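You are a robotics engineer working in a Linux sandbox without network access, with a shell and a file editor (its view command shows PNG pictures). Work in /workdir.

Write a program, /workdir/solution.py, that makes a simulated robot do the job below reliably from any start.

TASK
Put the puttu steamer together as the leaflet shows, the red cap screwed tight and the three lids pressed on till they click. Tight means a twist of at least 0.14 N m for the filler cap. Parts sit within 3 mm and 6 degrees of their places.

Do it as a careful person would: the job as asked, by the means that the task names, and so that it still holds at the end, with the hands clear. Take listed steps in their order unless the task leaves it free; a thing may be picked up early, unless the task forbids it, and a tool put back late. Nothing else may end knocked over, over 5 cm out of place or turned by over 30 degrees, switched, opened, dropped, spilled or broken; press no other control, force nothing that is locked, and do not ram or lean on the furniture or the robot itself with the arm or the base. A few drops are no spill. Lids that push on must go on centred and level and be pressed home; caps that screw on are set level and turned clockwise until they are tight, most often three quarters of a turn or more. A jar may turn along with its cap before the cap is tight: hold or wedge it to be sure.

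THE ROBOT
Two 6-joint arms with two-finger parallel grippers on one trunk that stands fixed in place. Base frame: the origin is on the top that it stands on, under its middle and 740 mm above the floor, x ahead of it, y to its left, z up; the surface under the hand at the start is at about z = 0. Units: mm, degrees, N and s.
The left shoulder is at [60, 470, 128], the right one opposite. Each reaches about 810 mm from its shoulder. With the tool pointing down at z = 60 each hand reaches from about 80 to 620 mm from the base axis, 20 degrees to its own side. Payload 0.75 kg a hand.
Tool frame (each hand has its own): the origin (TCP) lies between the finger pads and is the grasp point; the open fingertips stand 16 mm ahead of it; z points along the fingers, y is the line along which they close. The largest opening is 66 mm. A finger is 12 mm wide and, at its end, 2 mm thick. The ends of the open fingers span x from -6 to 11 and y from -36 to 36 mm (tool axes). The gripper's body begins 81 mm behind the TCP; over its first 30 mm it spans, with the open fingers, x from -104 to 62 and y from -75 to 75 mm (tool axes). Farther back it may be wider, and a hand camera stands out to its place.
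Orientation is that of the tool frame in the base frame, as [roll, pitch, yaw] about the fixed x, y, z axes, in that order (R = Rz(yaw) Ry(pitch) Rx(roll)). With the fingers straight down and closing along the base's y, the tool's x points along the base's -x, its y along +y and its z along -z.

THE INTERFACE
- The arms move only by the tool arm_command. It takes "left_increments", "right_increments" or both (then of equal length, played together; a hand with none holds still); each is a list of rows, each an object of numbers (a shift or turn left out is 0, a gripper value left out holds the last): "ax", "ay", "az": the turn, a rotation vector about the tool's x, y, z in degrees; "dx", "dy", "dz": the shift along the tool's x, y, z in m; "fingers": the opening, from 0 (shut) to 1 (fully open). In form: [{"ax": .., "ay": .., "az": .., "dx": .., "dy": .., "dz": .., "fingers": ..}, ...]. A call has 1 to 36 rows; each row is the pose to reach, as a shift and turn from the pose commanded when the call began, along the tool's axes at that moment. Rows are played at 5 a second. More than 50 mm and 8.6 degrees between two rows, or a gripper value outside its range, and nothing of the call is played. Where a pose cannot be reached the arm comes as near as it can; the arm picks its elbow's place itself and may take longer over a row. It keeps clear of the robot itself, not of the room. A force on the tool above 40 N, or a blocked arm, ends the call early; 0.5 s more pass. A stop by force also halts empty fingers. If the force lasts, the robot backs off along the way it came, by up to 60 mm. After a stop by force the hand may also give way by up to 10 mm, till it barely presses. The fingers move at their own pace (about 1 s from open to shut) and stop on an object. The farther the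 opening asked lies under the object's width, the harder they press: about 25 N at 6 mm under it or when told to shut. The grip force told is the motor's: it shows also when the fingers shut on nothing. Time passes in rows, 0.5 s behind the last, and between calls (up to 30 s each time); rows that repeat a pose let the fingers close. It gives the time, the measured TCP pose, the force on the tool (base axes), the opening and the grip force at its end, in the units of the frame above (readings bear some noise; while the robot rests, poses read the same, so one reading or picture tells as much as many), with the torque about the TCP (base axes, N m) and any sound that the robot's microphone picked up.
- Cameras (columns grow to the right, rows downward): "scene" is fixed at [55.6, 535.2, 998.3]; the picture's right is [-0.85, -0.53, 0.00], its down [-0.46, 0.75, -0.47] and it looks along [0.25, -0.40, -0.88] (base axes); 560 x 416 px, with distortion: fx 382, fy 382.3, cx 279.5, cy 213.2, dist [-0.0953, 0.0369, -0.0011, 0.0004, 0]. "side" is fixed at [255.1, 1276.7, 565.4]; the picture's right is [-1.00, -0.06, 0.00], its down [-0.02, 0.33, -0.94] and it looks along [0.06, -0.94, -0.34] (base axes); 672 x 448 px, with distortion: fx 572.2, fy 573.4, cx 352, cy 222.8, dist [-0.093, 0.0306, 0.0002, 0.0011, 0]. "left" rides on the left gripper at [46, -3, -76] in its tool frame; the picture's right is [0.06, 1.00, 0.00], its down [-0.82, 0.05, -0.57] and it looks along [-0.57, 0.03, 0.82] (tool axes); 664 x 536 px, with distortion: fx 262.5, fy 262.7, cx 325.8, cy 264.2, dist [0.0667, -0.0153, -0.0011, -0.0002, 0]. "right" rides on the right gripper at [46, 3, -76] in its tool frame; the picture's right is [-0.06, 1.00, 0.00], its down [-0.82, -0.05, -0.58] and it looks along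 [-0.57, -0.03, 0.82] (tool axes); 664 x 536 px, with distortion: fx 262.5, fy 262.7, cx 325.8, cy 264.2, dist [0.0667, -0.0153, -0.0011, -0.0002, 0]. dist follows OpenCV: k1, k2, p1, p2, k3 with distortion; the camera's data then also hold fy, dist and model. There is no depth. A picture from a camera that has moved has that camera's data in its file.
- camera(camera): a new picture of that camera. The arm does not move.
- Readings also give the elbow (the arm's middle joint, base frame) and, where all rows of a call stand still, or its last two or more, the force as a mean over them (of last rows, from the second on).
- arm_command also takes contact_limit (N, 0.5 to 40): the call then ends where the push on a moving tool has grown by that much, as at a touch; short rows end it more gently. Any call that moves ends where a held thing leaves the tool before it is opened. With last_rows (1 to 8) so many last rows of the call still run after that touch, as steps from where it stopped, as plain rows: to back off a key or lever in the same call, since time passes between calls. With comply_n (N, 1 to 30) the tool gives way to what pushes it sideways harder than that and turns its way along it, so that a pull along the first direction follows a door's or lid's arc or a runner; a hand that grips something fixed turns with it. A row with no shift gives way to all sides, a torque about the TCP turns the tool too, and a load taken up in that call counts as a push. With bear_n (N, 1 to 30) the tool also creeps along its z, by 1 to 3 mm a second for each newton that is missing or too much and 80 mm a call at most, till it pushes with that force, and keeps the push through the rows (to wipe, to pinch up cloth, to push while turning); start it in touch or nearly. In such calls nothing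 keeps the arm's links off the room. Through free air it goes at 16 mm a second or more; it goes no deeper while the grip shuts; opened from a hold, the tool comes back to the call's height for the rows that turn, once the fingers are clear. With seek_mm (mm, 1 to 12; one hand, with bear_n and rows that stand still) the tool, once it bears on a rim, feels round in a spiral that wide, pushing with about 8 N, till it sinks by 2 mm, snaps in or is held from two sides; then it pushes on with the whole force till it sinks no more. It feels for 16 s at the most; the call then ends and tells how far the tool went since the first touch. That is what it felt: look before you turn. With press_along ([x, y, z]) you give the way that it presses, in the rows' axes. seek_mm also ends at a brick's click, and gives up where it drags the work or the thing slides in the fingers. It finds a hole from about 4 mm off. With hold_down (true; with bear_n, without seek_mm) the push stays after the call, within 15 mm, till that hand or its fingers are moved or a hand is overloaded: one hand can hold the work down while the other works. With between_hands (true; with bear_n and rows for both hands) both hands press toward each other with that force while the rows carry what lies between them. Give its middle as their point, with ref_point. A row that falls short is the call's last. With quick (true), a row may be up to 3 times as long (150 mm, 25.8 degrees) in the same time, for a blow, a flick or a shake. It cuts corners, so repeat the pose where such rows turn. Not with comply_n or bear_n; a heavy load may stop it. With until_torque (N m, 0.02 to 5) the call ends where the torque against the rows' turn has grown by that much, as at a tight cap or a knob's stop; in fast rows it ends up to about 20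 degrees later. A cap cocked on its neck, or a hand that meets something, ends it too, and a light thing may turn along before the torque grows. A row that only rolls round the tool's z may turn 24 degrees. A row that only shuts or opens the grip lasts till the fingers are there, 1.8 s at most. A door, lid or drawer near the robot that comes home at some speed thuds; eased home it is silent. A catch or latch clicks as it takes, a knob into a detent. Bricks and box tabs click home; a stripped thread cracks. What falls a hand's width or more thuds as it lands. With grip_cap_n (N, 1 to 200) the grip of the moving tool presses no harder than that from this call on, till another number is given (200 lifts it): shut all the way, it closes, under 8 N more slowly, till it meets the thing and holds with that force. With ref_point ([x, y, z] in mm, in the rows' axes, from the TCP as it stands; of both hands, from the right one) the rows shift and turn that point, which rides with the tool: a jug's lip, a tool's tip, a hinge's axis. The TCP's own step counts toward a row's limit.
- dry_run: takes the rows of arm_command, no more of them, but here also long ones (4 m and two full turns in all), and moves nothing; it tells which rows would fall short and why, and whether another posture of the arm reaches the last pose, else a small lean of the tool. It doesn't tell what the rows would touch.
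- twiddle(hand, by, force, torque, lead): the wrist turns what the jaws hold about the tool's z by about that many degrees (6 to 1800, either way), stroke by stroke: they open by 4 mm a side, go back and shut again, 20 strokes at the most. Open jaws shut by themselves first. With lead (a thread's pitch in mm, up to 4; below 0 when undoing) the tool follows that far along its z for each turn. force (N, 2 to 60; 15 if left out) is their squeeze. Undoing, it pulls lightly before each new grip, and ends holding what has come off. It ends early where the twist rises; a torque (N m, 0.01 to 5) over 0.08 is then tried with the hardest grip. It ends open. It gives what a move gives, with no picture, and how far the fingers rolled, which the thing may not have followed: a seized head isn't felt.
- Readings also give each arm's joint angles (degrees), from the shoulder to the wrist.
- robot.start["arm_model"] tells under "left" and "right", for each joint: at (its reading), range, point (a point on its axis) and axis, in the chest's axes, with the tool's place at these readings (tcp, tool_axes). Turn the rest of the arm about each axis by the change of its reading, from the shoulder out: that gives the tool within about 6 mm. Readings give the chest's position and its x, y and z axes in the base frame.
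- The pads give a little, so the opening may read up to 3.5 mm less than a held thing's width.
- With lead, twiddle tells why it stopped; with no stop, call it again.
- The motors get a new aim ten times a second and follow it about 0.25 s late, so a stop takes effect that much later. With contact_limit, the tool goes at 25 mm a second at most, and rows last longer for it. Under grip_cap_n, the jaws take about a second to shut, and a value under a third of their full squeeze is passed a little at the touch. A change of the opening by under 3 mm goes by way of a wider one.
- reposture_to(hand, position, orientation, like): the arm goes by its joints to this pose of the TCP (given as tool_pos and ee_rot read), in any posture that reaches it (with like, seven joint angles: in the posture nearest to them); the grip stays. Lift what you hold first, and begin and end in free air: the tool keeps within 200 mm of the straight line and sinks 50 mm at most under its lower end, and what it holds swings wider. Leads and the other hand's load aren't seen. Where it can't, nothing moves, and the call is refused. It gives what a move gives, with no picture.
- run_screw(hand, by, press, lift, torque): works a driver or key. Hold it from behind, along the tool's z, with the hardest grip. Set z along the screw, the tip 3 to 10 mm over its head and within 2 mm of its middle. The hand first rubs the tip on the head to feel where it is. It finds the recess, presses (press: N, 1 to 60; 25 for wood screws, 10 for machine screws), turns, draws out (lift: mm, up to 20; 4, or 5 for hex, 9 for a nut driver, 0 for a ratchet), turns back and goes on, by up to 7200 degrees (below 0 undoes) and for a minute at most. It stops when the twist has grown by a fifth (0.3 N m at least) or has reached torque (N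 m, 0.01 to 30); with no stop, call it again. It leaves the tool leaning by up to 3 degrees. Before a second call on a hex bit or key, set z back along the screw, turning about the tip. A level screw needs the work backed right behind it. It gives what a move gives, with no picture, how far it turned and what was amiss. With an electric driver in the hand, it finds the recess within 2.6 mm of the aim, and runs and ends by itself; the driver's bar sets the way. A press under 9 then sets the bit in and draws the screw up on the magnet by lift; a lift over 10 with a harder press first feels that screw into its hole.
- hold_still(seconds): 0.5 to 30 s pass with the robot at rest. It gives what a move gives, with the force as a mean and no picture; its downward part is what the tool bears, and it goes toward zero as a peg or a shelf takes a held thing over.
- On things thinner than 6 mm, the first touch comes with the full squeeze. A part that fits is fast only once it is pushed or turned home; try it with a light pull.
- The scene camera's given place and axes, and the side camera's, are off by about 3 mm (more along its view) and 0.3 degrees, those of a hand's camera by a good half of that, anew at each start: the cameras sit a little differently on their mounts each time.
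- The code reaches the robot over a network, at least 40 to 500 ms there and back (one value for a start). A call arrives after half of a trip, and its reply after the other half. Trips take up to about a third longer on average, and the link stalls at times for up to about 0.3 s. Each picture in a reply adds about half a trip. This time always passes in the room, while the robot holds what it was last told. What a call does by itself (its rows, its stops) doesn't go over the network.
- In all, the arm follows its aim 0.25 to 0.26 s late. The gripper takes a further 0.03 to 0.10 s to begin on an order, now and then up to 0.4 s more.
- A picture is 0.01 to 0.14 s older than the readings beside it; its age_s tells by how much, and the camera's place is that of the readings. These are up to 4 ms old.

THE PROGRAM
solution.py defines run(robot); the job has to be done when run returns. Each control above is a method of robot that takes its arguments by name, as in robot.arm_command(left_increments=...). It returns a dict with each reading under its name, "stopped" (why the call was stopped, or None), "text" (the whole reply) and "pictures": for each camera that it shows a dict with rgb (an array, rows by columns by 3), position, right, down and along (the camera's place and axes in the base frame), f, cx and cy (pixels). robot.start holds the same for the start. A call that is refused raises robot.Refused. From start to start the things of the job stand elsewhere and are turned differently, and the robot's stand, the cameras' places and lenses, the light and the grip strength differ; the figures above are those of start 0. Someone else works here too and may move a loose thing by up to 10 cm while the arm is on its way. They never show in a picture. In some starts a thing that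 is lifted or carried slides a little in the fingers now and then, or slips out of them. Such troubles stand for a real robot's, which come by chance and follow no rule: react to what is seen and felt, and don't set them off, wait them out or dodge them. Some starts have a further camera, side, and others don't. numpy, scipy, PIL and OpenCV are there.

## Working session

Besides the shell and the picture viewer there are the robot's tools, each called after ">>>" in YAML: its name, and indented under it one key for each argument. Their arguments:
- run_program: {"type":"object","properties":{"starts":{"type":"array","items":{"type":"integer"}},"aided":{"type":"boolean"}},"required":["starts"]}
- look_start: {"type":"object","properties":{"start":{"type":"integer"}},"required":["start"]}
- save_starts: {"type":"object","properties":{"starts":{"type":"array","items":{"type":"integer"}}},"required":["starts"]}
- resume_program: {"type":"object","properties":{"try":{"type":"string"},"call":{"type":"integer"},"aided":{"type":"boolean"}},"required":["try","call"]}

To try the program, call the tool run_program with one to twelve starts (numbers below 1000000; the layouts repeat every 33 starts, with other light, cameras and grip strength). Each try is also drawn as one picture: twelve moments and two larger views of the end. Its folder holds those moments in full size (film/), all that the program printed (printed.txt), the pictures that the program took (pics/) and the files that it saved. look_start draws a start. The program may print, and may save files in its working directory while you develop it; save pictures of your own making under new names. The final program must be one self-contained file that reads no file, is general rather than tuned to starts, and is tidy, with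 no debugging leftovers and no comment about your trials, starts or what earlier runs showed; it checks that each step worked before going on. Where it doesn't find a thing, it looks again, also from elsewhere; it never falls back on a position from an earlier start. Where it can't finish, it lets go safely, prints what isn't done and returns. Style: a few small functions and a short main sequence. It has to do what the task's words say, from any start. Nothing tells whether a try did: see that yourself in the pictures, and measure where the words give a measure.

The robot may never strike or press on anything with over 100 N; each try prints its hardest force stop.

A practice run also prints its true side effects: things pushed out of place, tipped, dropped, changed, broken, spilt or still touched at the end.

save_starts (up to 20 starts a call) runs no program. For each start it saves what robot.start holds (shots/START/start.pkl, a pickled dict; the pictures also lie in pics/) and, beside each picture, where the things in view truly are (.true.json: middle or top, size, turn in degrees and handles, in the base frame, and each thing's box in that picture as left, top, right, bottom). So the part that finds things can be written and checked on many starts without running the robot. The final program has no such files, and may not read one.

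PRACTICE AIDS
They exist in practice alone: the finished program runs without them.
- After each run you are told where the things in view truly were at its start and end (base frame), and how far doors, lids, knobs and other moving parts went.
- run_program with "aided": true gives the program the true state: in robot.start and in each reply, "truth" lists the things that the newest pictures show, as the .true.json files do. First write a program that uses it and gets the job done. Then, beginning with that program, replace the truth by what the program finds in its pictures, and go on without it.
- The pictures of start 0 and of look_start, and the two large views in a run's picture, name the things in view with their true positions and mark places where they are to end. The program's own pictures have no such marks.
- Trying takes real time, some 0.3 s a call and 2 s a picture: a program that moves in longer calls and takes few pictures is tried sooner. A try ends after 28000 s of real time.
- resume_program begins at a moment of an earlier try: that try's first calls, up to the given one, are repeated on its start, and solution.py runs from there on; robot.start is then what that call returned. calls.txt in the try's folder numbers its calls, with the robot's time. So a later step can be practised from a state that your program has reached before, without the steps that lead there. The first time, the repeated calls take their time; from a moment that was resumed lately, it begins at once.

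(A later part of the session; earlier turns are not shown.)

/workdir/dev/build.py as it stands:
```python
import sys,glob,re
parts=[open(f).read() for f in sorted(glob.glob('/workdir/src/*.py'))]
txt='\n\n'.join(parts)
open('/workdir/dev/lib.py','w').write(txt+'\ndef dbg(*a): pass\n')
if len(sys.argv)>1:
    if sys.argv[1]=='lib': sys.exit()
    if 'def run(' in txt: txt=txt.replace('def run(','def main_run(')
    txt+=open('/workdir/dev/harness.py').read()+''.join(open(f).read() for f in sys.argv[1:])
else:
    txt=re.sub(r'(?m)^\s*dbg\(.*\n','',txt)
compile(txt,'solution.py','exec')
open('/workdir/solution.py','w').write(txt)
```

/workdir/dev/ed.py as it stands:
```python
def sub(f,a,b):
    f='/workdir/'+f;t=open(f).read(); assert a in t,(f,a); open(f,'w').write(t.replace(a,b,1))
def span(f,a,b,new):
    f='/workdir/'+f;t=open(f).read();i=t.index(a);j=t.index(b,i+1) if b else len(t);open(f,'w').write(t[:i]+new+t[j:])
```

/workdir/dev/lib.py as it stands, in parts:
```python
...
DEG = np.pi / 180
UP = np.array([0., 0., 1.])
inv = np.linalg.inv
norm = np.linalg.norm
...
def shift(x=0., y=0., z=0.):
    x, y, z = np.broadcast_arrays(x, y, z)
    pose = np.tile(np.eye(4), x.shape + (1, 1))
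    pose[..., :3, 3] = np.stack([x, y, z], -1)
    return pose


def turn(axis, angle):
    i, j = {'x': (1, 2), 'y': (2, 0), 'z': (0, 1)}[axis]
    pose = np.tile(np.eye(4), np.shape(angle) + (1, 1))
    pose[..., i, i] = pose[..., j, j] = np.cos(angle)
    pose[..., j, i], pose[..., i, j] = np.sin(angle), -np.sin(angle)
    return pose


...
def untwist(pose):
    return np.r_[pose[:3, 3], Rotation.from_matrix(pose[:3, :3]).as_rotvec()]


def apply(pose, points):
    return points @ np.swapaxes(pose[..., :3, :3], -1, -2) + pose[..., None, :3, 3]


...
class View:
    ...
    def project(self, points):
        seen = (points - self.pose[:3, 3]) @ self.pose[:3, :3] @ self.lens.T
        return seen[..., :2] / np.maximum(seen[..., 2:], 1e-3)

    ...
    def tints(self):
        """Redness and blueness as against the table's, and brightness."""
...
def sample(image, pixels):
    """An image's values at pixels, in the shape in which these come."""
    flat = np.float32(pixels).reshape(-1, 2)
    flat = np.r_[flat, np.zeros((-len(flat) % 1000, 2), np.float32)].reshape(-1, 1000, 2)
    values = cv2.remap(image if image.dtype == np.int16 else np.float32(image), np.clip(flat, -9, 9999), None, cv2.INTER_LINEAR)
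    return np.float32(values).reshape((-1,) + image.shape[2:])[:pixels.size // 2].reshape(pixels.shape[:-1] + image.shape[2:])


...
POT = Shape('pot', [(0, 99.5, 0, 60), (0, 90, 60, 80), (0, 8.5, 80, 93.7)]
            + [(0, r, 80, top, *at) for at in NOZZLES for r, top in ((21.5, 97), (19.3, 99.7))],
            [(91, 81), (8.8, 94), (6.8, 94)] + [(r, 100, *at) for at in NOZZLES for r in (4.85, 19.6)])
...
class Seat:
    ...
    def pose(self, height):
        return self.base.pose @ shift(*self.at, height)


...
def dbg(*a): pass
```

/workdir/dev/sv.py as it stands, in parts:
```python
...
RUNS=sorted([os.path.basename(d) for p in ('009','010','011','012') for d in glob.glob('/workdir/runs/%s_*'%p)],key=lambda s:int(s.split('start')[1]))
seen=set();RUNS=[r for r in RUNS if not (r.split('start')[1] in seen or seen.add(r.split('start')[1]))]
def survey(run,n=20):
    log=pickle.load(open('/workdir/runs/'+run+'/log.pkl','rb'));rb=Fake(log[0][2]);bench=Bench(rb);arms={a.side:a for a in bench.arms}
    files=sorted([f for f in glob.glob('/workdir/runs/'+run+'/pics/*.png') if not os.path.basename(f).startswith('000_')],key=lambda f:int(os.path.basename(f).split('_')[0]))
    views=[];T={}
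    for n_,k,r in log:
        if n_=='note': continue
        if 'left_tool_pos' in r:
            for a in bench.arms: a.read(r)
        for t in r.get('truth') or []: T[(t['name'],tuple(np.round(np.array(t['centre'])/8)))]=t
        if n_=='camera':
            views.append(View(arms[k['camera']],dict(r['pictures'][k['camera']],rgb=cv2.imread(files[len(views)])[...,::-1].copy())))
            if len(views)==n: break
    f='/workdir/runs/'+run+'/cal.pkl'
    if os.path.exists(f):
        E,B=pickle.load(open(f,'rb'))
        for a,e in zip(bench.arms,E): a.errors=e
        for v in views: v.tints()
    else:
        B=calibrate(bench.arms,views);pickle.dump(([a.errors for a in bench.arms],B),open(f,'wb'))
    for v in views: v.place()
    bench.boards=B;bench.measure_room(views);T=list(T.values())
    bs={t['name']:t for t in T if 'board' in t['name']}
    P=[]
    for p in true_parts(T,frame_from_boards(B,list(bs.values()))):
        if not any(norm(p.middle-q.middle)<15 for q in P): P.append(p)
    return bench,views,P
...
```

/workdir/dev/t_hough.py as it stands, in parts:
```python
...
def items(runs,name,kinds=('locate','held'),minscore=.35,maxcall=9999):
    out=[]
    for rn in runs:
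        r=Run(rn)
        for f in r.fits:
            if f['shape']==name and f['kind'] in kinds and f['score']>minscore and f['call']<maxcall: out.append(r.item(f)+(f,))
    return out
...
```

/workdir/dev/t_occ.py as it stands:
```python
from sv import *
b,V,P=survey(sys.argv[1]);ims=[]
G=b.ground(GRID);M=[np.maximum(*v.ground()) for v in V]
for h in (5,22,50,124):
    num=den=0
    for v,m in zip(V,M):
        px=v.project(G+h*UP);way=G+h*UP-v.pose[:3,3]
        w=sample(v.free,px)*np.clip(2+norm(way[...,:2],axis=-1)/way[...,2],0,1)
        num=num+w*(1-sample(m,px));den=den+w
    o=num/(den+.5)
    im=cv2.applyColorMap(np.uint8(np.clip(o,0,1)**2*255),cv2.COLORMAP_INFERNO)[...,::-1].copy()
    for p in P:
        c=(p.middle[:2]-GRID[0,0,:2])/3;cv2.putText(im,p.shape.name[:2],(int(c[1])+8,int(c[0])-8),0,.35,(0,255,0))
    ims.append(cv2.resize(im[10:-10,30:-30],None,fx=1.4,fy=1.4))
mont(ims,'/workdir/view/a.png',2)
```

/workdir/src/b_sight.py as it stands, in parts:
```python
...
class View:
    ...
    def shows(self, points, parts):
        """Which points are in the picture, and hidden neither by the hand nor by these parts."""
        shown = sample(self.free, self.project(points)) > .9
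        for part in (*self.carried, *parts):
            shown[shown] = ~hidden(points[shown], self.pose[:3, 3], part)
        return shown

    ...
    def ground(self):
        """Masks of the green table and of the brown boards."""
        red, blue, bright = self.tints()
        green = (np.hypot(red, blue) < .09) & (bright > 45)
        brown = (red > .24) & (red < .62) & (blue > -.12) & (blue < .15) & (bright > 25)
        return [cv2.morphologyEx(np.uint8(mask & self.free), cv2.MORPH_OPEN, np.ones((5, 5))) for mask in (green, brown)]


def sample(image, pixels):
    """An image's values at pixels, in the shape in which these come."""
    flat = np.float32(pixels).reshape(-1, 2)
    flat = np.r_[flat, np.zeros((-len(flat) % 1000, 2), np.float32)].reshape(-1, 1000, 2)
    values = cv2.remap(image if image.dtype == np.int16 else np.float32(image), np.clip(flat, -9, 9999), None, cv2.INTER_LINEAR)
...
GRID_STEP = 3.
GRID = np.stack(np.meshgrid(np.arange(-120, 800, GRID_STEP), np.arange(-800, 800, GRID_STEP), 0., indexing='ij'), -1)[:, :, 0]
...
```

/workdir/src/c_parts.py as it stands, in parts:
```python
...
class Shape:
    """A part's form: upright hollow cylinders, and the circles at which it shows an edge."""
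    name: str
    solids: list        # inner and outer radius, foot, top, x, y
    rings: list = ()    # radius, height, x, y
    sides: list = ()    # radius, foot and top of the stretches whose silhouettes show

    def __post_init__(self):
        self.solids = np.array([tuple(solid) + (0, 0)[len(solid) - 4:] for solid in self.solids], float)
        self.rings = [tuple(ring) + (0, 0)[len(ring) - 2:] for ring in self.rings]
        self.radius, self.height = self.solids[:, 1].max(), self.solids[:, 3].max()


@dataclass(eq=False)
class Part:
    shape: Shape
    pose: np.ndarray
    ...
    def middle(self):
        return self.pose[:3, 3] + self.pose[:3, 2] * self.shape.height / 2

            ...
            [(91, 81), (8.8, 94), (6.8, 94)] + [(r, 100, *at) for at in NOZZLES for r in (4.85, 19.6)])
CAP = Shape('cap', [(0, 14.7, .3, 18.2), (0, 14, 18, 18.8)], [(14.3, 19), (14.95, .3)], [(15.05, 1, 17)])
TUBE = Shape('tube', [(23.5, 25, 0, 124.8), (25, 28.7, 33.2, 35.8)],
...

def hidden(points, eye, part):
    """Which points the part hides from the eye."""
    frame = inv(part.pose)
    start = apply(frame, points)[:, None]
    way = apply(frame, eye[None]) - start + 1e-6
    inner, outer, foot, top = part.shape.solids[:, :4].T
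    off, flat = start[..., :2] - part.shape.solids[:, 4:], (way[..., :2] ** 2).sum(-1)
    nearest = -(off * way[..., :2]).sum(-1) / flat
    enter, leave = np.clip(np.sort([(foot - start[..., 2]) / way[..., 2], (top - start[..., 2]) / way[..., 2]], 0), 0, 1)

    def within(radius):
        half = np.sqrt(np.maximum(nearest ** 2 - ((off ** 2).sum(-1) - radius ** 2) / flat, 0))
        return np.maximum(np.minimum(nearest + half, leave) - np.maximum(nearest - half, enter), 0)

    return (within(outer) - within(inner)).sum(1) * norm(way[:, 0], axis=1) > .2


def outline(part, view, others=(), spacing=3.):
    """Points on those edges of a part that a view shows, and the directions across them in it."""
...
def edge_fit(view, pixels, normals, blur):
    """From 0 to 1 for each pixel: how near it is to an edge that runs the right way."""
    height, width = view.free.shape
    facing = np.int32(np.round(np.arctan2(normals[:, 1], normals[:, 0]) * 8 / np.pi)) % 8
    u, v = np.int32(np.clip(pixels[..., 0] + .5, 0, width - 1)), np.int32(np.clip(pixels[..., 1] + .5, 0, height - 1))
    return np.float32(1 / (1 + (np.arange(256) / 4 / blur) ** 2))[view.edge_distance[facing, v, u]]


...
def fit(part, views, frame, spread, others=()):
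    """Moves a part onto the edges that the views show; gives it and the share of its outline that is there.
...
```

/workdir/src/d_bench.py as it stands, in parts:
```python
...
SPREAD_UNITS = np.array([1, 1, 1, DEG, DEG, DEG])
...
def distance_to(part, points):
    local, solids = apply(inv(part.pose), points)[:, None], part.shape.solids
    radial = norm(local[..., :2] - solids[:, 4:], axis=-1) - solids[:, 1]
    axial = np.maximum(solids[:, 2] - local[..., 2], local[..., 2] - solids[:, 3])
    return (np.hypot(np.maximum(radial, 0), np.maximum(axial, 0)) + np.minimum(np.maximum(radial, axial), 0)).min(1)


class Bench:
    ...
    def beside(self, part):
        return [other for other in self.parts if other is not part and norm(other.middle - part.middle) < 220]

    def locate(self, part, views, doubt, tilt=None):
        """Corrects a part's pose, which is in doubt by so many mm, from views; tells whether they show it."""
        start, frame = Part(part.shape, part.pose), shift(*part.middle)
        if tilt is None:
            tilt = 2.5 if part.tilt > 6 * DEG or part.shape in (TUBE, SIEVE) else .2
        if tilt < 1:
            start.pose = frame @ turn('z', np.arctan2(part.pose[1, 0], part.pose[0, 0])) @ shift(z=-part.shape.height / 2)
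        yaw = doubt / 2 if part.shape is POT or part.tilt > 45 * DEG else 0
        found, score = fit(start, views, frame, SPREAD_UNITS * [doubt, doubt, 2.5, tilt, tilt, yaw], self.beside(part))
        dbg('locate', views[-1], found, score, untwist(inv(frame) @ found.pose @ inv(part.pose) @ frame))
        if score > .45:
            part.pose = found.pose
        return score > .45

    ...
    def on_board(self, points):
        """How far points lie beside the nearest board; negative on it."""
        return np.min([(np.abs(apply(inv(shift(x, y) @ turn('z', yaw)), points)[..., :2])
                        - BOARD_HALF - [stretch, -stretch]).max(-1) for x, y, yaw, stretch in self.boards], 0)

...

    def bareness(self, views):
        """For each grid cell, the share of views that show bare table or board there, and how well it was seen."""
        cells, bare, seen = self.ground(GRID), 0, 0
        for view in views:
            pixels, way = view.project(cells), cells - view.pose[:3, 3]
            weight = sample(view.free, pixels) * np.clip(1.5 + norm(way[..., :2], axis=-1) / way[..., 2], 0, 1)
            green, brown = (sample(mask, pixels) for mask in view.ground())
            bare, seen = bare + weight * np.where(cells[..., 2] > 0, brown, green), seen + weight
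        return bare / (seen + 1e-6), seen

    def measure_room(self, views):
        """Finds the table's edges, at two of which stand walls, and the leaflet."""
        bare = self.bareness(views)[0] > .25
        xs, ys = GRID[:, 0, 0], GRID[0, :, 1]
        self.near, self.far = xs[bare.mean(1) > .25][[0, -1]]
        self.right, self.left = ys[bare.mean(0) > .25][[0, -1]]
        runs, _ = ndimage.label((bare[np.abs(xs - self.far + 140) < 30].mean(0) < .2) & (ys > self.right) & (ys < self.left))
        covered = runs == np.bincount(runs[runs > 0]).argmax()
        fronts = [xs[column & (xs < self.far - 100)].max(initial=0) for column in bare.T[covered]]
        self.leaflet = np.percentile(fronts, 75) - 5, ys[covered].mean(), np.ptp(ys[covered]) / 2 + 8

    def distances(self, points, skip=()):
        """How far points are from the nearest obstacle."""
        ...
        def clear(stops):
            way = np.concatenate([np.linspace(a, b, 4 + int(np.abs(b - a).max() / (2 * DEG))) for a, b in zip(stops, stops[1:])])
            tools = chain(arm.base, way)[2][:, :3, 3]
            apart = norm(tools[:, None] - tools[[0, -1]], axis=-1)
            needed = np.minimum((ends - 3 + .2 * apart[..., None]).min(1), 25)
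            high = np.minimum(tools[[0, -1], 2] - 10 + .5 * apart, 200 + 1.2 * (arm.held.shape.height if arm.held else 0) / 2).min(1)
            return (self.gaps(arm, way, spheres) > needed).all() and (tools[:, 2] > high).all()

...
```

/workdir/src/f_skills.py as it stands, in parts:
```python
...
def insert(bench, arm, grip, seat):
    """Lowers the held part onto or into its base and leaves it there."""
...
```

View /workdir/view/a.png

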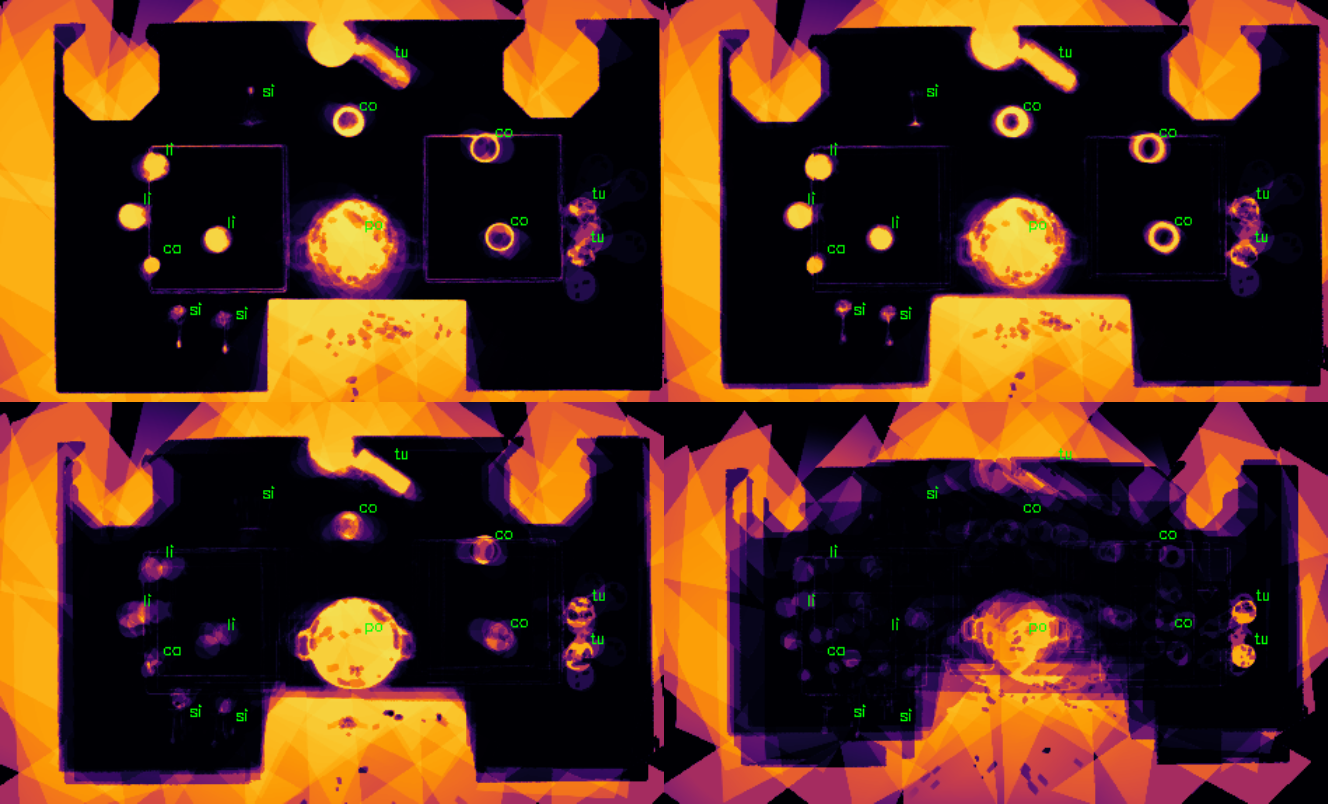

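```bash
cd /workdir/dev; cat > t_col.py <<'E'
from sv import *
for run in RUNS[::3]:
    b,V,P=survey(run);T=[v.tints() for v in V];out={}
    for p in P:
        if p.shape is POT or p.t['tilt']>3: continue
        r,z={'cap':(8,18),'coir grip':(28,36),'lid':(20,14),'tube':(24,100),'sieve':(13,1)}[p.shape.name]
        a=np.arange(12)*30*DEG;X=apply(p.pose,np.c_[r*np.cos(a),r*np.sin(a),z+0*a])
        for v,t in zip(V,T):
            px=v.project(X);ok=(sample(v.free,px)>.9)&(norm(X-v.pose[:3,3],axis=1)<550)
            out.setdefault(p.shape.name,[]).extend(np.stack([sample(c,px) for c in t],1)[ok])
    print(run,*['%s r%s b%s v%s'%(k[:4],*[np.percentile(np.array(x)[:,i],[15,50,85]).round(2 if i<2 else 0) for i in range(3)]) for k,x in sorted(out.items()) if k in('cap','coir grip','lid')])
E
python3 t_col.py
```

```text
009_start0 cap r[0.83 1.08 1.21] b[0.05 0.08 0.11] v[161. 186. 206.] coir r[0.41 0.43 0.47] b[-0.38 -0.29 -0.24] v[121. 154. 179.] lid r[0.17 0.21 0.22] b[0.07 0.09 0.15] v[120. 157. 242.]
009_start3 cap r[0.94 1.08 1.29] b[0.03 0.08 0.1 ] v[170. 191. 197.] coir r[0.34 0.4  0.47] b[-0.4  -0.27 -0.2 ] v[110. 136. 158.] lid r[0.21 0.21 0.22] b[0.07 0.09 0.13] v[121. 151. 250.]
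012_start6 cap r[0.84 1.07 1.24] b[0.03 0.09 0.11] v[159. 189. 220.] coir r[0.38 0.42 0.47] b[-0.4  -0.29 -0.21] v[110. 133. 158.] lid r[0.16 0.2  0.22] b[0.09 0.11 0.21] v[109. 150. 245.]
012_start9 cap r[0.91 0.95 1.28] b[0.04 0.1  0.1 ] v[172. 219. 225.] coir r[0.37 0.42 0.46] b[-0.37 -0.29 -0.22] v[113. 143. 159.] lid r[0.16 0.2  0.22] b[0.08 0.11 0.17] v[116. 163. 244.]
012_start12 cap r[0.89 1.13 1.24] b[0.05 0.07 0.1 ] v[170. 188. 197.] coir r[0.38 0.43 0.47] b[-0.37 -0.29 -0.22] v[106. 124. 142.] lid r[0.19 0.21 0.22] b[0.08 0.09 0.15] v[125. 151. 241.]
012_start15 cap r[0.89 1.08 1.27] b[0.01 0.07 0.09] v[186. 206. 221.] coir r[0.36 0.41 0.45] b[-0.37 -0.29 -0.23] v[121. 145. 166.] lid r[0.12 0.2  0.21] b[0.08 0.09 0.19] v[131. 166. 249.]
012_start18 cap r[0.67 1.03 1.2 ] b[0.03 0.08 0.1 ] v[208. 211. 233.] coir r[0.38 0.41 0.45] b[-0.36 -0.28 -0.21] v[125. 149. 172.] lid r[0.18 0.21 0.21] b[0.07 0.08 0.15] v[149. 177. 250.]
```

```bash
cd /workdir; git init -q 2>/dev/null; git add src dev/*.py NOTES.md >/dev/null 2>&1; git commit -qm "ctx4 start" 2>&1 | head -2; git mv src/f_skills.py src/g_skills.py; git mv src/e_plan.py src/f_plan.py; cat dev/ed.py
cat > src/e_find.py <<'E'
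# ---------------------------------------------------------------- finding the parts

WANTED = {CAP: 1, TUBE: 3, SIEVE: 3, COIR: 3, LID: 3}
CHANCE = .4         # the share of an outline that may meet edges by chance


def best_views(bench, views, point, count=5):
    showing = [view for view in views if view.shows(point[None], bench.parts)[0]]
    return sorted(showing, key=lambda view: norm((view.pose[:3, 3] - point) * [1.5, 1.5, 1]))[:count]


def slide_to_edges(bench, views, shape, rest, yaw, spot):
    """The place at which a part, resting and turned so, covers a spot and best meets the views' edges."""
    tilt, height = rest
    reach = max(shape.radius, shape.height / 2 * np.sin(tilt * DEG))
    along, across = np.meshgrid(np.arange(-reach, reach + 1, 3), np.arange(-shape.radius, shape.radius + 1, 3))
    places = bench.ground(apply(shift(*spot) @ turn('z', yaw), np.c_[along.ravel(), across.ravel(), 0 * along.ravel()]))
    part = shape.resting(spot, rest, yaw)
    score = 0
    for view in views:
        points, normals = outline(part, view, bench.beside(part), 6)
        score = score + (edge_fit(view, view.project(points + (places - spot)[:, None]), normals, 2) - CHANCE).sum(1)
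    return score.max(), shape.resting(places[score.argmax()], rest, yaw)


def identify(bench, views, shapes, spot):
    """The part of one of these shapes that covers a spot, if there is one."""
    views, found = best_views(bench, views, spot + 20 * UP), []
    for standing in (True, False):
        guesses = []
        for shape in shapes:
            for rest in shape.rests[:1] if standing else shape.rests[1:]:
                count = 1 if rest[0] % 180 == 0 else int(8 + shape.height / 4)
                slid = [slide_to_edges(bench, views, shape, rest, k * 2 * np.pi / count, spot) for k in range(count)]
                guesses += sorted(slid, key=lambda guess: -guess[0])[:2]
        for _, part in sorted(guesses, key=lambda guess: -guess[0])[:4]:
            score = bench.locate(part, views, 3, least=0)
            found.append(((score - CHANCE) * np.sqrt(sum(len(outline(part, view)[0]) for view in views)), score, part))
            dbg('guess', spot, part, score, found[-1][0])
        if any(score > .68 for _, score, _ in found):
            break
    _, score, part = max(found, key=lambda guess: guess[0], default=(0, 0, None))
    return part if score > .5 else None


def find_pot(bench, views, covered):
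    """The pot, which stands on the widest covered patch of the table."""
    room = ndimage.gaussian_filter(covered, 50 / GRID_STEP)
    spot = GRID[np.unravel_index(room.argmax(), room.shape)] * [1, 1, 0]
    views = best_views(bench, views, spot + 100 * UP, 6)
    pots = [Part(POT, shift(*spot) @ turn('z', yaw * DEG)) for yaw in range(0, 120, 15)]
    scores = [bench.locate(pot, views, 10, least=0) for pot in pots]
    dbg('pots', spot, np.array(scores) * 100)
    return pots[np.argmax(scores)]


def find_parts(bench, views):
    """Adds to the bench's parts all those that the views show on the table."""
    _, covered, red, coir = np.max([bench.shares(views, height) for height in (5, 20)], 0)
    cells = bench.ground(GRID)
    covered *= (bench.distances(cells + 20 * UP) > 6) & (cells[..., 0] > bench.near + 15) & (cells[..., 1] < bench.left - 15)
    if not bench.parts:
        bench.parts.append(find_pot(bench, views, covered))
    for _ in range(40):
        missing = [shape for shape, count in WANTED.items() if sum(part.shape is shape for part in bench.parts) < count]
        for part in bench.parts:
            near = norm(cells - part.middle, axis=-1) < 150
            covered[near] *= distance_to(part, cells[near] + 15 * UP) > 12
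        peaks = ndimage.gaussian_filter(covered ** 2, 2)
        peak = np.unravel_index(peaks.argmax(), peaks.shape)
        if not missing or peaks[peak] < .12:
            break
        around = norm(cells - cells[peak], axis=-1) < 20
        family = [CAP] if red[around].max() > .5 else [COIR] if coir[around].max() > .5 else [TUBE, SIEVE, LID]
        part = identify(bench, views, [shape for shape in family if shape in missing], cells[peak])
        dbg('spot', cells[peak], peaks[peak], red[around].max(), coir[around].max(), part)
        covered[around] = 0
        if part:
            bench.parts.append(part)
E
python3 - <<'E'
import sys;sys.path.insert(0,'dev')
from ed import *
sub('src/c_parts.py','''    sides: list = ()    # radius, foot and top of the stretches whose silhouettes show
''','''    sides: list = ()    # radius, foot and top of the stretches whose silhouettes show
    rests: list = ()    # the ways in which it can rest: tilt in degrees, height of its middle
''')
sub('src/c_parts.py','''self.solids[:, 3].max()

''','''self.solids[:, 3].max()

    def resting(self, spot, rest, yaw=0.):
        return Part(self, shift(*spot + rest[1] * UP) @ turn('z', yaw) @ turn('y', rest[0] * DEG) @ shift(z=-self.height / 2))

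''')
span('src/c_parts.py',"CAP = Shape(","\n\ndef hidden",'''CAP = Shape('cap', [(0, 14.7, .3, 18.2), (0, 14, 18, 18.8)], [(14.3, 19), (14.95, .3)], [(15.05, 1, 17)],
            [(0, 9.5), (90, 15), (180, 9.5)])
TUBE = Shape('tube', [(23.5, 25, 0, 124.8), (25, 28.7, 33.2, 35.8)],
             [(23.3, 0), (25.3, .2), (29, 36), (25.25, 36), (23.3, 125), (24.75, 125)], [(25.3, 0, 32), (25.3, 37, 123)],
             [(0, 62.5), (92, 28), (180, 62.5)])
SIEVE = Shape('sieve', [(0, 21.3, 0, 1.3), (0, 1.3, 1.3, 76), (0, 5.4, 76, 87.8)],
              [(21.55, 1.5), (5.75, 76), (5.4, 88)], [(1.55, 2, 75), (5.75, 76, 88)], [(0, 44), (100, 13)])
COIR = Shape('coir grip', [(26.4, 29.8, 2, 39.6), (27.5, 29, 0, 2)], [(26.15, 3), (30.1, 2), (26.15, 40), (30.1, 39.6)],
             [(30.1, 1, 39)], [(0, 20), (90, 30)])
LID = Shape('lid', [(0, 28.4, 0, 13.6), (0, 8, 13.6, 30.8)], [(29, .4), (28.6, 13.8), (8.4, 15), (8, 31)],
            [(28.85, 0, 13), (8.55, 15, 31)], [(0, 15.5), (90, 29), (140, 17), (180, 15.5)])
''')
sub('src/b_sight.py','''        return [cv2.morphologyEx(np.uint8(mask & self.free), cv2.MORPH_OPEN, np.ones((5, 5))) for mask in (green, brown)]
''','''        return [cv2.morphologyEx(np.uint8(mask & self.free), cv2.MORPH_OPEN, np.ones((5, 5))) for mask in (green, brown)]

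    def classes(self):
        """Masks of where the picture shows anything, bare ground, red and coir."""
        red, blue, _ = self.tints()
        return np.uint8(np.dstack([self.free, np.maximum(*self.ground()), red > .7, (red > .28) & (blue < -.17)]) * self.free[..., None])
''')
span('src/d_bench.py','    def bareness(','    def measure_room','''    def shares(self, views, height):
        """For each grid cell, at a height above it: the shares of views in which it is bare, covered, red and coir."""
        cells, total = self.ground(GRID) + height * UP, 0
        for view in views:
            way = cells - view.pose[:3, 3]
            steep = np.clip(2 + norm(way[..., :2], axis=-1, keepdims=True) / way[..., 2:], 0, 1)
            total = total + sample(view.classes(), view.project(cells)) * steep
        seen, bare, red, coir = np.moveaxis(total, -1, 0)
        return np.array([bare, seen - bare, red, coir]) / (seen + .3)

''')
sub('src/d_bench.py','self.bareness(views)[0] > .25','self.shares(views, 0)[0] > .25')
span('src/d_bench.py','    def locate(','    def survey','''    def locate(self, part, views, doubt, tilt=None, least=.45):
        """Corrects a part's pose, which is in doubt by so many mm, from views; gives how well they show it, or 0."""
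        start, frame = Part(part.shape, part.pose), shift(*part.middle)
        on_edge = part.middle[2] < 70 and abs(self.on_board(part.middle[None])[0]) < part.shape.radius and part.shape in (CAP, COIR, LID)
        if tilt is None:
            tilt = 2 * doubt if on_edge else 2.5 if part.tilt > 6 * DEG or part.shape in (TUBE, SIEVE) else .2
        if tilt < 1:
            start.pose = frame @ turn('z', np.arctan2(part.pose[1, 0], part.pose[0, 0])) @ shift(z=-part.shape.height / 2)
        yaw = max(doubt / 2, 3) if part.shape is POT or part.tilt > 45 * DEG else 0
        found, score = fit(start, views, frame, SPREAD_UNITS * [doubt, doubt, 2.5, tilt, tilt, yaw], self.beside(part))
        dbg('locate', views[-1], found, score, untwist(inv(frame) @ found.pose @ inv(part.pose) @ frame))
        if score > least:
            part.pose = found.pose
        return score * (score > least)

''')
E
python3 dev/build.py lib; cd dev; cat > t_find.py <<'E'
from sv import *
def fmt(x):
    if isinstance(x,Part): return '%s@%s t%.0f'%(x.shape.name,x.middle.round(),x.tilt/DEG)
    if isinstance(x,np.ndarray): return str(x.round())
    if isinstance(x,float): return '%.2f'%x
    return str(x)
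LOG=[]
lib.dbg=lambda *a: LOG.append(a) if a[0]!='locate' else None
runs=RUNS[int(sys.argv[1][1])::2] if sys.argv[1][0]=='h' else [r for r in RUNS if r.split('start')[1] in sys.argv[1].split(',')]
for run in runs:
    b,V,P=survey(run);LOG.clear();t=time.time();find_parts(b,V);t=time.time()-t
    bad=[];err=[];left=list(b.parts)
    for p in P:
        q=min([q for q in left if q.shape is p.shape],key=lambda q:norm(q.middle-p.middle),default=None)
        if q is None or norm(q.middle-p.middle)>15: bad.append('MISS '+fmt(p)+'/%d'%p.t['tilt']);continue
        left.remove(q);e=norm(q.middle-p.middle);err.append(e)
        dy=(np.arctan2(q.pose[1,0],q.pose[0,0])/DEG-p.t['yaw']+60)%120-60 if p.shape is POT else 0
        if e>5 or abs(q.tilt/DEG-p.t['tilt'])>6 or abs(dy)>4: bad.append('OFF '+fmt(q)+' true '+fmt(p)+'/%d dy%.0f'%(p.t['tilt'],dy))
    print(run,'%.0fs'%t,'spots',sum(a[0]=='spot' for a in LOG),'err %.1f'%np.median(err),bad,['FALSE '+fmt(q) for q in left],flush=True)
    if len(sys.argv)>2:
        for a in LOG: print('  ',*map(fmt,a))
E
python3 t_find.py 17 v
```

```text
bash: line 103: git: command not found
def sub(f,a,b):
    f='/workdir/'+f;t=open(f).read(); assert a in t,(f,a); open(f,'w').write(t.replace(a,b,1))
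def span(f,a,b,new):
    f='/workdir/'+f;t=open(f).read();i=t.index(a);j=t.index(b,i+1) if b else len(t);open(f,'w').write(t[:i]+new+t[j:])
012_start17 23s spots 40 err 0.7 ['MISS sieve@[ 140. -173.   13.] t0/100'] ['FALSE sieve@[550. 138.  12.] t96']
   pots [435.  43.   0.] [57. 89. 89. 88. 56. 52. 50. 52.]
   guess [ 372. -431.    0.] lid@[ 372. -426.   16.] t0 0.81 11.13
   guess [ 372. -431.    0.] sieve@[ 372. -435.   46.] t3 0.47 1.70
   guess [ 372. -431.    0.] tube@[ 367. -431.   56.] t4 0.37 -1.13
   spot [ 372. -431.    0.] 0.94 0.00 0.00 lid@[ 372. -426.   16.] t0
   guess [ 423. -245.   12.] lid@[ 421. -248.   28.] t0 0.83 12.37
   guess [ 423. -245.   12.] sieve@[ 418. -258.   55.] t2 0.33 -1.94
   guess [ 423. -245.   12.] tube@[ 428. -256.   72.] t7 0.21 -7.12
   spot [ 423. -245.   12.] 0.94 0.00 0.00 lid@[ 421. -248.   28.] t0
   guess [ 267. -377.   12.] lid@[ 266. -379.   28.] t1 0.83 12.22
   guess [ 267. -377.   12.] sieve@[ 258. -381.   57.] t1 0.41 0.18
   guess [ 267. -377.   12.] tube@[ 267. -394.   62.] t2 0.28 -4.65
   spot [ 267. -377.   12.] 0.93 0.00 0.00 lid@[ 266. -379.   28.] t1
   guess [ 63. 130.   0.] sieve@[ 80. 142.  42.] t3 0.36 -0.95
   guess [ 63. 130.   0.] tube@[ 79. 139.  62.] t3 0.32 -2.73
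   guess [ 63. 130.   0.] tube@[ 56. 110.  28.] t91 0.79 13.57
   guess [ 63. 130.   0.] tube@[ 56. 110.  28.] t91 0.80 13.71
   guess [ 63. 130.   0.] sieve@[ 56. 143.  13.] t100 0.39 -0.34
   guess [ 63. 130.   0.] sieve@[59. 76. 12.] t104 0.45 1.34
   spot [ 63. 130.   0.] 0.93 0.00 0.00 tube@[ 56. 110.  28.] t91
   guess [174.  58.   0.] coir grip@[170.  35.  20.] t0 0.82 14.04
   spot [174.  58.   0.] 0.91 0.00 0.98 coir grip@[170.  35.  20.] t0
   guess [ 477. -389.   12.] cap@[ 477. -386.   23.] t0 0.87 8.78
   spot [ 477. -389.   12.] 0.90 0.96 0.00 cap@[ 477. -386.   23.] t0
   guess [210. 304.  12.] coir grip@[226. 328.  32.] t0 0.90 16.65
   spot [210. 304.  12.] 0.80 0.00 0.97 coir grip@[226. 328.  32.] t0
   guess [357. 517.   0.] tube@[359. 533.  63.] t0 0.79 13.56
   guess [357. 517.   0.] sieve@[363. 506.  47.] t5 0.42 0.51
   spot [357. 517.   0.] 0.80 0.00 0.19 tube@[359. 533.  63.] t0
   guess [441. 367.  12.] coir grip@[416. 359.  32.] t0 0.93 16.56
   spot [441. 367.  12.] 0.77 0.26 0.97 coir grip@[416. 359.  32.] t0
   guess [468. 520.   0.] tube@[453. 531.  64.] t0 0.81 15.41
   guess [468. 520.   0.] sieve@[458. 535.  46.] t1 0.46 1.50
   spot [468. 520.   0.] 0.73 0.00 0.38 tube@[453. 531.  64.] t0
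   guess [ 573. -329.    0.] sieve@[ 559. -343.   46.] t1 0.30 -2.22
   guess [ 573. -329.    0.] sieve@[ 606. -327.   14.] t98 0.71 7.01
   guess [ 573. -329.    0.] sieve@[ 607. -333.   14.] t100 0.54 3.18
   spot [ 573. -329.    0.] 0.61 0.00 0.00 sieve@[ 606. -327.   14.] t98
   guess [738. 526.   0.] sieve@[764. 505.  46.] t3 0.16 -5.04
   guess [738. 526.   0.] sieve@[739. 560.  12.] t99 0.39 -0.29
   guess [738. 526.   0.] sieve@[739. 564.  11.] t101 0.29 -2.39
   spot [738. 526.   0.] 0.52 0.00 0.00 None
   guess [741. 592.   0.] sieve@[725. 602.  44.] t0 0.14 -6.40
   guess [741. 592.   0.] sieve@[742. 572.  10.] t97 0.35 -1.06
   guess [741. 592.   0.] sieve@[742. 596.  13.] t96 0.38 -0.45
   spot [741. 592.   0.] 0.52 0.00 0.00 None
   guess [ 546. -101.    0.] sieve@[ 571. -109.   43.] t5 0.37 -0.70
   guess [ 546. -101.    0.] sieve@[499. -98.  11.] t106 0.48 2.20
   guess [ 546. -101.    0.] sieve@[547. -63.   9.] t100 0.42 0.41
   spot [ 546. -101.    0.] 0.51 0.00 0.00 None
   guess [ 585. -233.    0.] sieve@[ 591. -229.   45.] t1 0.33 -1.69
   guess [ 585. -233.    0.] sieve@[ 616. -230.   14.] t97 0.71 6.56
   guess [ 585. -233.    0.] sieve@[ 616. -239.    7.] t97 0.40 -0.01
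   spot [ 585. -233.    0.] 0.50 0.00 0.00 sieve@[ 616. -230.   14.] t97
   guess [741. 625.   0.] sieve@[724. 637.  43.] t2 0.14 -5.21
   guess [741. 625.   0.] sieve@[742. 622.  12.] t99 0.35 -1.14
   guess [741. 625.   0.] sieve@[744. 622.   8.] t101 0.42 0.35
   spot [741. 625.   0.] 0.49 0.00 0.00 None
   guess [741. 340.   0.] sieve@[728. 315.  43.] t2 0.23 -3.78
   guess [741. 340.   0.] sieve@[742. 351.   8.] t97 0.31 -1.98
   guess [741. 340.   0.] sieve@[739. 351.  10.] t99 0.32 -1.91
   spot [741. 340.   0.] 0.48 0.00 0.00 None
   guess [741. 493.   0.] sieve@[737. 478.  43.] t2 0.14 -5.75
   guess [741. 493.   0.] sieve@[742. 490.  13.] t102 0.38 -0.47
   guess [741. 493.   0.] sieve@[743. 535.  12.] t97 0.31 -1.95
   spot [741. 493.   0.] 0.48 0.00 0.00 None
   guess [741. 559.   0.] sieve@[766. 535.  44.] t1 0.14 -5.57
   guess [741. 559.   0.] sieve@[739. 558.  12.] t100 0.31 -1.92
   guess [741. 559.   0.] sieve@[741. 567.  11.] t98 0.36 -0.98
   spot [741. 559.   0.] 0.48 0.00 0.00 None
   guess [ 738. -191.    0.] sieve@[ 735. -170.   45.] t2 0.14 -6.47
   guess [ 738. -191.    0.] sieve@[ 747. -193.   12.] t98 0.32 -1.77
   guess [ 738. -191.    0.] sieve@[ 750. -179.   11.] t97 0.39 -0.31
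   spot [ 738. -191.    0.] 0.46 0.00 0.00 None
   guess [396. 559.   0.] sieve@[422. 567.  43.] t2 0.12 -3.93
   guess [396. 559.   0.] sieve@[364. 528.  14.] t98 0.30 -1.63
   guess [396. 559.   0.] sieve@[361. 534.  12.] t102 0.39 -0.15
   spot [396. 559.   0.] 0.46 0.00 0.17 None
   guess [546.  10.   0.] sieve@[567.  -6.  45.] t0 0.37 -0.69
   guess [546.  10.   0.] sieve@[549.  -1.  11.] t101 0.38 -0.43
   guess [546.  10.   0.] sieve@[581.   4.  13.] t100 0.37 -0.60
   spot [546.  10.   0.] 0.46 0.00 0.00 None
   guess [546. -29.   0.] sieve@[571. -10.  48.] t0 0.47 1.86
   guess [546. -29.   0.] sieve@[548. -17.  14.] t99 0.42 0.60
   guess [546. -29.   0.] sieve@[550.  14.   9.] t102 0.41 0.15
   spot [546. -29.   0.] 0.45 0.00 0.00 None
   guess [741. 376.   0.] sieve@[733. 359.  44.] t1 0.12 -6.11
   guess [741. 376.   0.] sieve@[742. 363.   9.] t98 0.36 -0.82
   guess [741. 376.   0.] sieve@[744. 364.  10.] t99 0.41 0.24
   spot [741. 376.   0.] 0.45 0.00 0.00 None
   guess [ 741. -158.    0.] sieve@[ 743. -158.   46.] t1 0.29 -2.76
   guess [ 741. -158.    0.] sieve@[ 747. -118.   13.] t98 0.38 -0.42
   guess [ 741. -158.    0.] sieve@[ 748. -117.   13.] t97 0.36 -0.87
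   spot [ 741. -158.    0.] 0.44 0.00 0.00 None
   guess [546. -65.   0.] sieve@[572. -47.  46.] t1 0.45 1.25
   guess [546. -65.   0.] sieve@[547. -82.  13.] t98 0.41 0.27
   guess [546. -65.   0.] sieve@[549. -91.  11.] t98 0.38 -0.53
   spot [546. -65.   0.] 0.43 0.00 0.00 None
   guess [543.  94.   0.] sieve@[554. 115.  45.] t2 0.35 -1.25
   guess [543.  94.   0.] sieve@[556. 129.  13.] t98 0.43 0.87
   guess [543.  94.   0.] sieve@[558. 130.  13.] t99 0.41 0.36
   spot [543.  94.   0.] 0.41 0.00 0.00 None
   guess [741. 310.   0.] sieve@[718. 300.  45.] t3 0.36 -0.97
   guess [741. 310.   0.] sieve@[727. 275.  12.] t100 0.40 -0.04
   guess [741. 310.   0.] sieve@[695. 290.  12.] t100 0.31 -1.82
   spot [741. 310.   0.] 0.41 0.00 0.00 None
   guess [741. 460.   0.] sieve@[728. 462.  43.] t2 0.13 -6.00
   guess [741. 460.   0.] sieve@[744. 473.  12.] t101 0.26 -2.72
   guess [741. 460.   0.] sieve@[744. 461.  11.] t97 0.25 -3.21
   spot [741. 460.   0.] 0.40 0.00 0.00 None
   guess [ 741. -227.    0.] sieve@[ 731. -235.   43.] t3 0.17 -5.95
   guess [ 741. -227.    0.] sieve@[ 743. -193.   13.] t101 0.30 -2.46
   guess [ 741. -227.    0.] sieve@[ 748. -179.   12.] t101 0.32 -1.86
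   spot [ 741. -227.    0.] 0.40 0.00 0.00 None
   guess [ -30. -572.    0.] sieve@[ -14. -578.   43.] t2 0.25 -2.95
   guess [ -30. -572.    0.] sieve@[ -37. -550.    8.] t100 0.40 -0.06
   guess [ -30. -572.    0.] sieve@[  11. -599.   14.] t99 0.36 -0.66
   spot [ -30. -572.    0.] 0.40 0.00 0.00 None
   guess [741. 658.   0.] sieve@[723. 680.  46.] t0 0.16 -4.11
   guess [741. 658.   0.] sieve@[741. 664.  14.] t100 0.39 -0.12
   guess [741. 658.   0.] sieve@[742. 659.  12.] t97 0.36 -0.65
   spot [741. 658.   0.] 0.40 0.00 0.00 None
   guess [546.  43.   0.] sieve@[522.  45.  45.] t3 0.31 -2.23
   guess [546.  43.   0.] sieve@[549.  46.  12.] t98 0.44 1.01
   guess [546.  43.   0.] sieve@[549.  47.  13.] t101 0.44 0.84
   spot [546.  43.   0.] 0.40 0.00 0.00 None
   guess [ 741. -308.    0.] sieve@[ 736. -291.   45.] t1 0.12 -6.02
   guess [ 741. -308.    0.] sieve@[ 744. -320.   10.] t100 0.30 -2.33
   guess [ 741. -308.    0.] sieve@[ 746. -314.    9.] t97 0.31 -2.10
   spot [ 741. -308.    0.] 0.40 0.00 0.00 None
   guess [ 738. -581.    0.] sieve@[ 753. -596.   42.] t1 0.35 -1.07
   guess [ 738. -581.    0.] sieve@[ 747. -554.    9.] t98 0.44 1.06
   guess [ 738. -581.    0.] sieve@[ 747. -551.    9.] t101 0.41 0.22
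   spot [ 738. -581.    0.] 0.39 0.00 0.00 None
   guess [741. 424.   0.] sieve@[717. 445.  42.] t2 0.11 -6.62
   guess [741. 424.   0.] sieve@[744. 403.  12.] t99 0.27 -2.72
   guess [741. 424.   0.] sieve@[744. 422.  12.] t101 0.27 -2.64
   spot [741. 424.   0.] 0.37 0.00 0.00 None
   guess [ 741. -341.    0.] sieve@[ 737. -320.   45.] t1 0.12 -6.48
   guess [ 741. -341.    0.] sieve@[ 744. -337.   10.] t101 0.29 -2.49
   guess [ 741. -341.    0.] sieve@[ 747. -333.    9.] t99 0.31 -2.06
   spot [ 741. -341.    0.] 0.37 0.00 0.00 None
   guess [546. 127.   0.] sieve@[555. 113.  43.] t2 0.34 -1.42
   guess [546. 127.   0.] sieve@[554. 138.  14.] t98 0.48 2.03
   guess [546. 127.   0.] sieve@[555. 130.  15.] t100 0.44 1.13
   spot [546. 127.   0.] 0.36 0.00 0.00 None
   guess [408. 532.   0.] sieve@[434. 539.  46.] t4 0.23 -2.40
   guess [408. 532.   0.] sieve@[373. 535.  17.] t98 0.28 -1.99
   guess [408. 532.   0.] sieve@[376. 530.  17.] t98 0.25 -2.50
   spot [408. 532.   0.] 0.36 0.00 0.17 None
   guess [546. 163.   0.] sieve@[570. 177.  44.] t2 0.44 1.09
   guess [546. 163.   0.] sieve@[550. 138.  12.] t96 0.52 2.88
   guess [546. 163.   0.] sieve@[555. 130.  14.] t99 0.46 1.48
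   spot [546. 163.   0.] 0.35 0.00 0.00 sieve@[550. 138.  12.] t96bash: git: command not found
bash: git: command not found
```

```bash
cd /workdir; mv src/f_skills.py src/g_skills.py; mv src/e_plan.py src/f_plan.py; mkdir -p bak; cp -r src bak/src_a
python3 - <<'E'
import sys;sys.path.insert(0,'dev')
from ed import *
sub('src/e_find.py',"(bench.distances(cells + 20 * UP) > 6) &","(bench.distances(cells * [1, 1, 0] + 36 * UP) > 22) &")
sub('src/e_find.py',"score > .5 else","score > .58 else")
sub('src/e_find.py',"< .12:","< .05:")
E
python3 dev/build.py lib; cd dev; python3 t_find.py h0 > /tmp/a0 2>&1 & cd /workdir/dev; python3 t_find.py h1 > /tmp/a1 2>&1; wait; cat /tmp/a0 /tmp/a1 | cut -c1-400
```

```text
009_start0 17s spots 13 err 1.6 ['OFF lid@[ 402. -530.   24.] t0 true lid@[ 403. -528.   22.] t0/13 dy0'] []
009_start2 24s spots 18 err 0.7 [] []
009_start4 27s spots 19 err 1.1 [] []
Traceback (most recent call last):
  File "/workdir/dev/t_find.py", line 11, in <module>
    b,V,P=survey(run);LOG.clear();t=time.time();find_parts(b,V);t=time.time()-t
                                                ~~~~~~~~~~^^^^^
  File "/workdir/dev/lib.py", line 824, in find_parts
    part = identify(bench, views, [shape for shape in family if shape in missing], cells[peak])
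  File "/workdir/dev/lib.py", line 783, in identify
    slid = [slide_to_edges(bench, views, shape, rest, k * 2 * np.pi / count, spot) for k in range(count)]
            ~~~~~~~~~~~~~~^^^^^^^^^^^^^^^^^^^^^^^^^^^^^^^^^^^^^^^^^^^^^^^^^^^^^^^^
  File "/workdir/dev/lib.py", line 772, in slide_to_edges
    return score.max(), shape.resting(places[score.argmax()], rest, yaw)
           ^^^^^^^^^
AttributeError: 'int' object has no attribute 'max'
010_start1 17s spots 16 err 1.1 [] []
009_start3 22s spots 15 err 1.6 ['MISS tube@[399. 275.  75.] t0/0', 'MISS lid@[ 303. -497.   25.] t0/21'] ['FALSE lid@[ 303. -492.   10.] t157', 'FALSE tube@[ -65. -463.   29.] t91']
012_start5 16s spots 16 err 1.0 [] []
012_start7 66s spots 40 err 2.2 ['MISS tube@[437. 163.  75.] t0/0'] []
012_start9 57s spots 40 err 1.4 ['MISS tube@[345. 399.  63.] t0/0', 'MISS tube@[370. 290.  75.] t0/0'] ['FALSE tube@[-78. 459.  27.] t91', 'FALSE tube@[ -58. -465.   28.] t91']
012_start11 63s spots 40 err 1.3 ['MISS pot@[311. -96.  50.] t0/0', 'MISS tube@[396. 120.  75.] t0/0', 'MISS tube@[166. 171.  75.] t0/0'] ['FALSE pot@[578. -17.  53.] t0']
012_start13 68s spots 40 err 1.5 ['MISS tube@[357. 288.  75.] t0/0', 'MISS tube@[497. 534.  63.] t0/0', 'MISS sieve@[ 599. -282.   13.] t0/100', 'MISS tube@[230. 128.  63.] t0/0'] []
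012_start15 22s spots 19 err 1.5 ['MISS sieve@[ 139. -347.   13.] t0/100'] ['FALSE sieve@[ 341. -447.   45.] t0']
012_start17 13s spots 15 err 0.7 [] []
010_start32 12s spots 15 err 0.8 [] []
```

```bash
cd /workdir/dev; python3 t_find.py 13 v | grep -v guess | cut -c1-100 | head -32; python3 t_occ.py 012_start13
```

```text
012_start13 74s spots 40 err 1.2 ['MISS tube@[357. 288.  75.] t0/0', 'MISS tube@[497. 534.  63.] t0/
   pots [384.  49.   0.] [50. 78. 78. 78. 49. 45. 42. 45.]
   spot [171.  -8.   0.] 0.96 0.00 0.00 lid@[181.  -6.  14.] t0
   spot [573. 172.   0.] 0.94 0.00 0.00 None
   spot [ 567. -128.    0.] 0.94 0.00 0.00 None
   spot [588. 136.   0.] 0.94 0.10 0.00 None
   spot [ 588. -161.    0.] 0.94 0.00 0.00 None
   spot [576. 211.   0.] 0.94 0.00 0.00 None
   spot [ 327. -209.   12.] 0.94 0.00 0.00 sieve@[ 326. -210.   58.] t0
   spot [ 402. -437.    0.] 0.93 0.00 0.00 lid@[ 409. -433.   22.] t12
   spot [ 189. -320.    0.] 0.93 0.00 0.00 lid@[ 187. -321.   18.] t1
   spot [537. 319.   0.] 0.92 0.00 0.97 coir grip@[555. 312.  26.] t15
   spot [ 597. -101.    0.] 0.92 0.15 0.00 None
   spot [ 417. -329.   12.] 0.92 0.00 0.00 sieve@[ 419. -332.   57.] t1
   spot [ 399. -251.   12.] 0.92 0.97 0.20 cap@[ 400. -251.   22.] t0
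   spot [654. 229.   0.] 0.92 0.17 0.10 None
   spot [627. 145.   0.] 0.92 0.08 0.15 None
   spot [ 693. -140.    0.] 0.92 0.00 0.00 None
   spot [561. -95.   0.] 0.91 0.00 0.00 None
   spot [612. 214.   0.] 0.91 0.17 0.00 None
   spot [ 708. -104.    0.] 0.91 0.00 0.00 None
   spot [699. 169.   0.] 0.91 0.00 0.26 None
   spot [ 615. -134.    0.] 0.91 0.31 0.00 None
   spot [669. -98.   0.] 0.91 0.00 0.00 None
   spot [ 651. -149.    0.] 0.91 0.16 0.00 None
   spot [666. 148.   0.] 0.90 0.13 0.15 None
   spot [690. 208.   0.] 0.90 0.12 0.00 None
   spot [ 555. -161.    0.] 0.89 0.00 0.00 None
   spot [642. 193.   0.] 0.89 0.25 0.19 None
   spot [ 711. -170.    0.] 0.89 0.00 0.00 None
   spot [ 624. -170.    0.] 0.88 0.00 0.00 None
   spot [ 678. -170.    0.] 0.88 0.00 0.00 None
```

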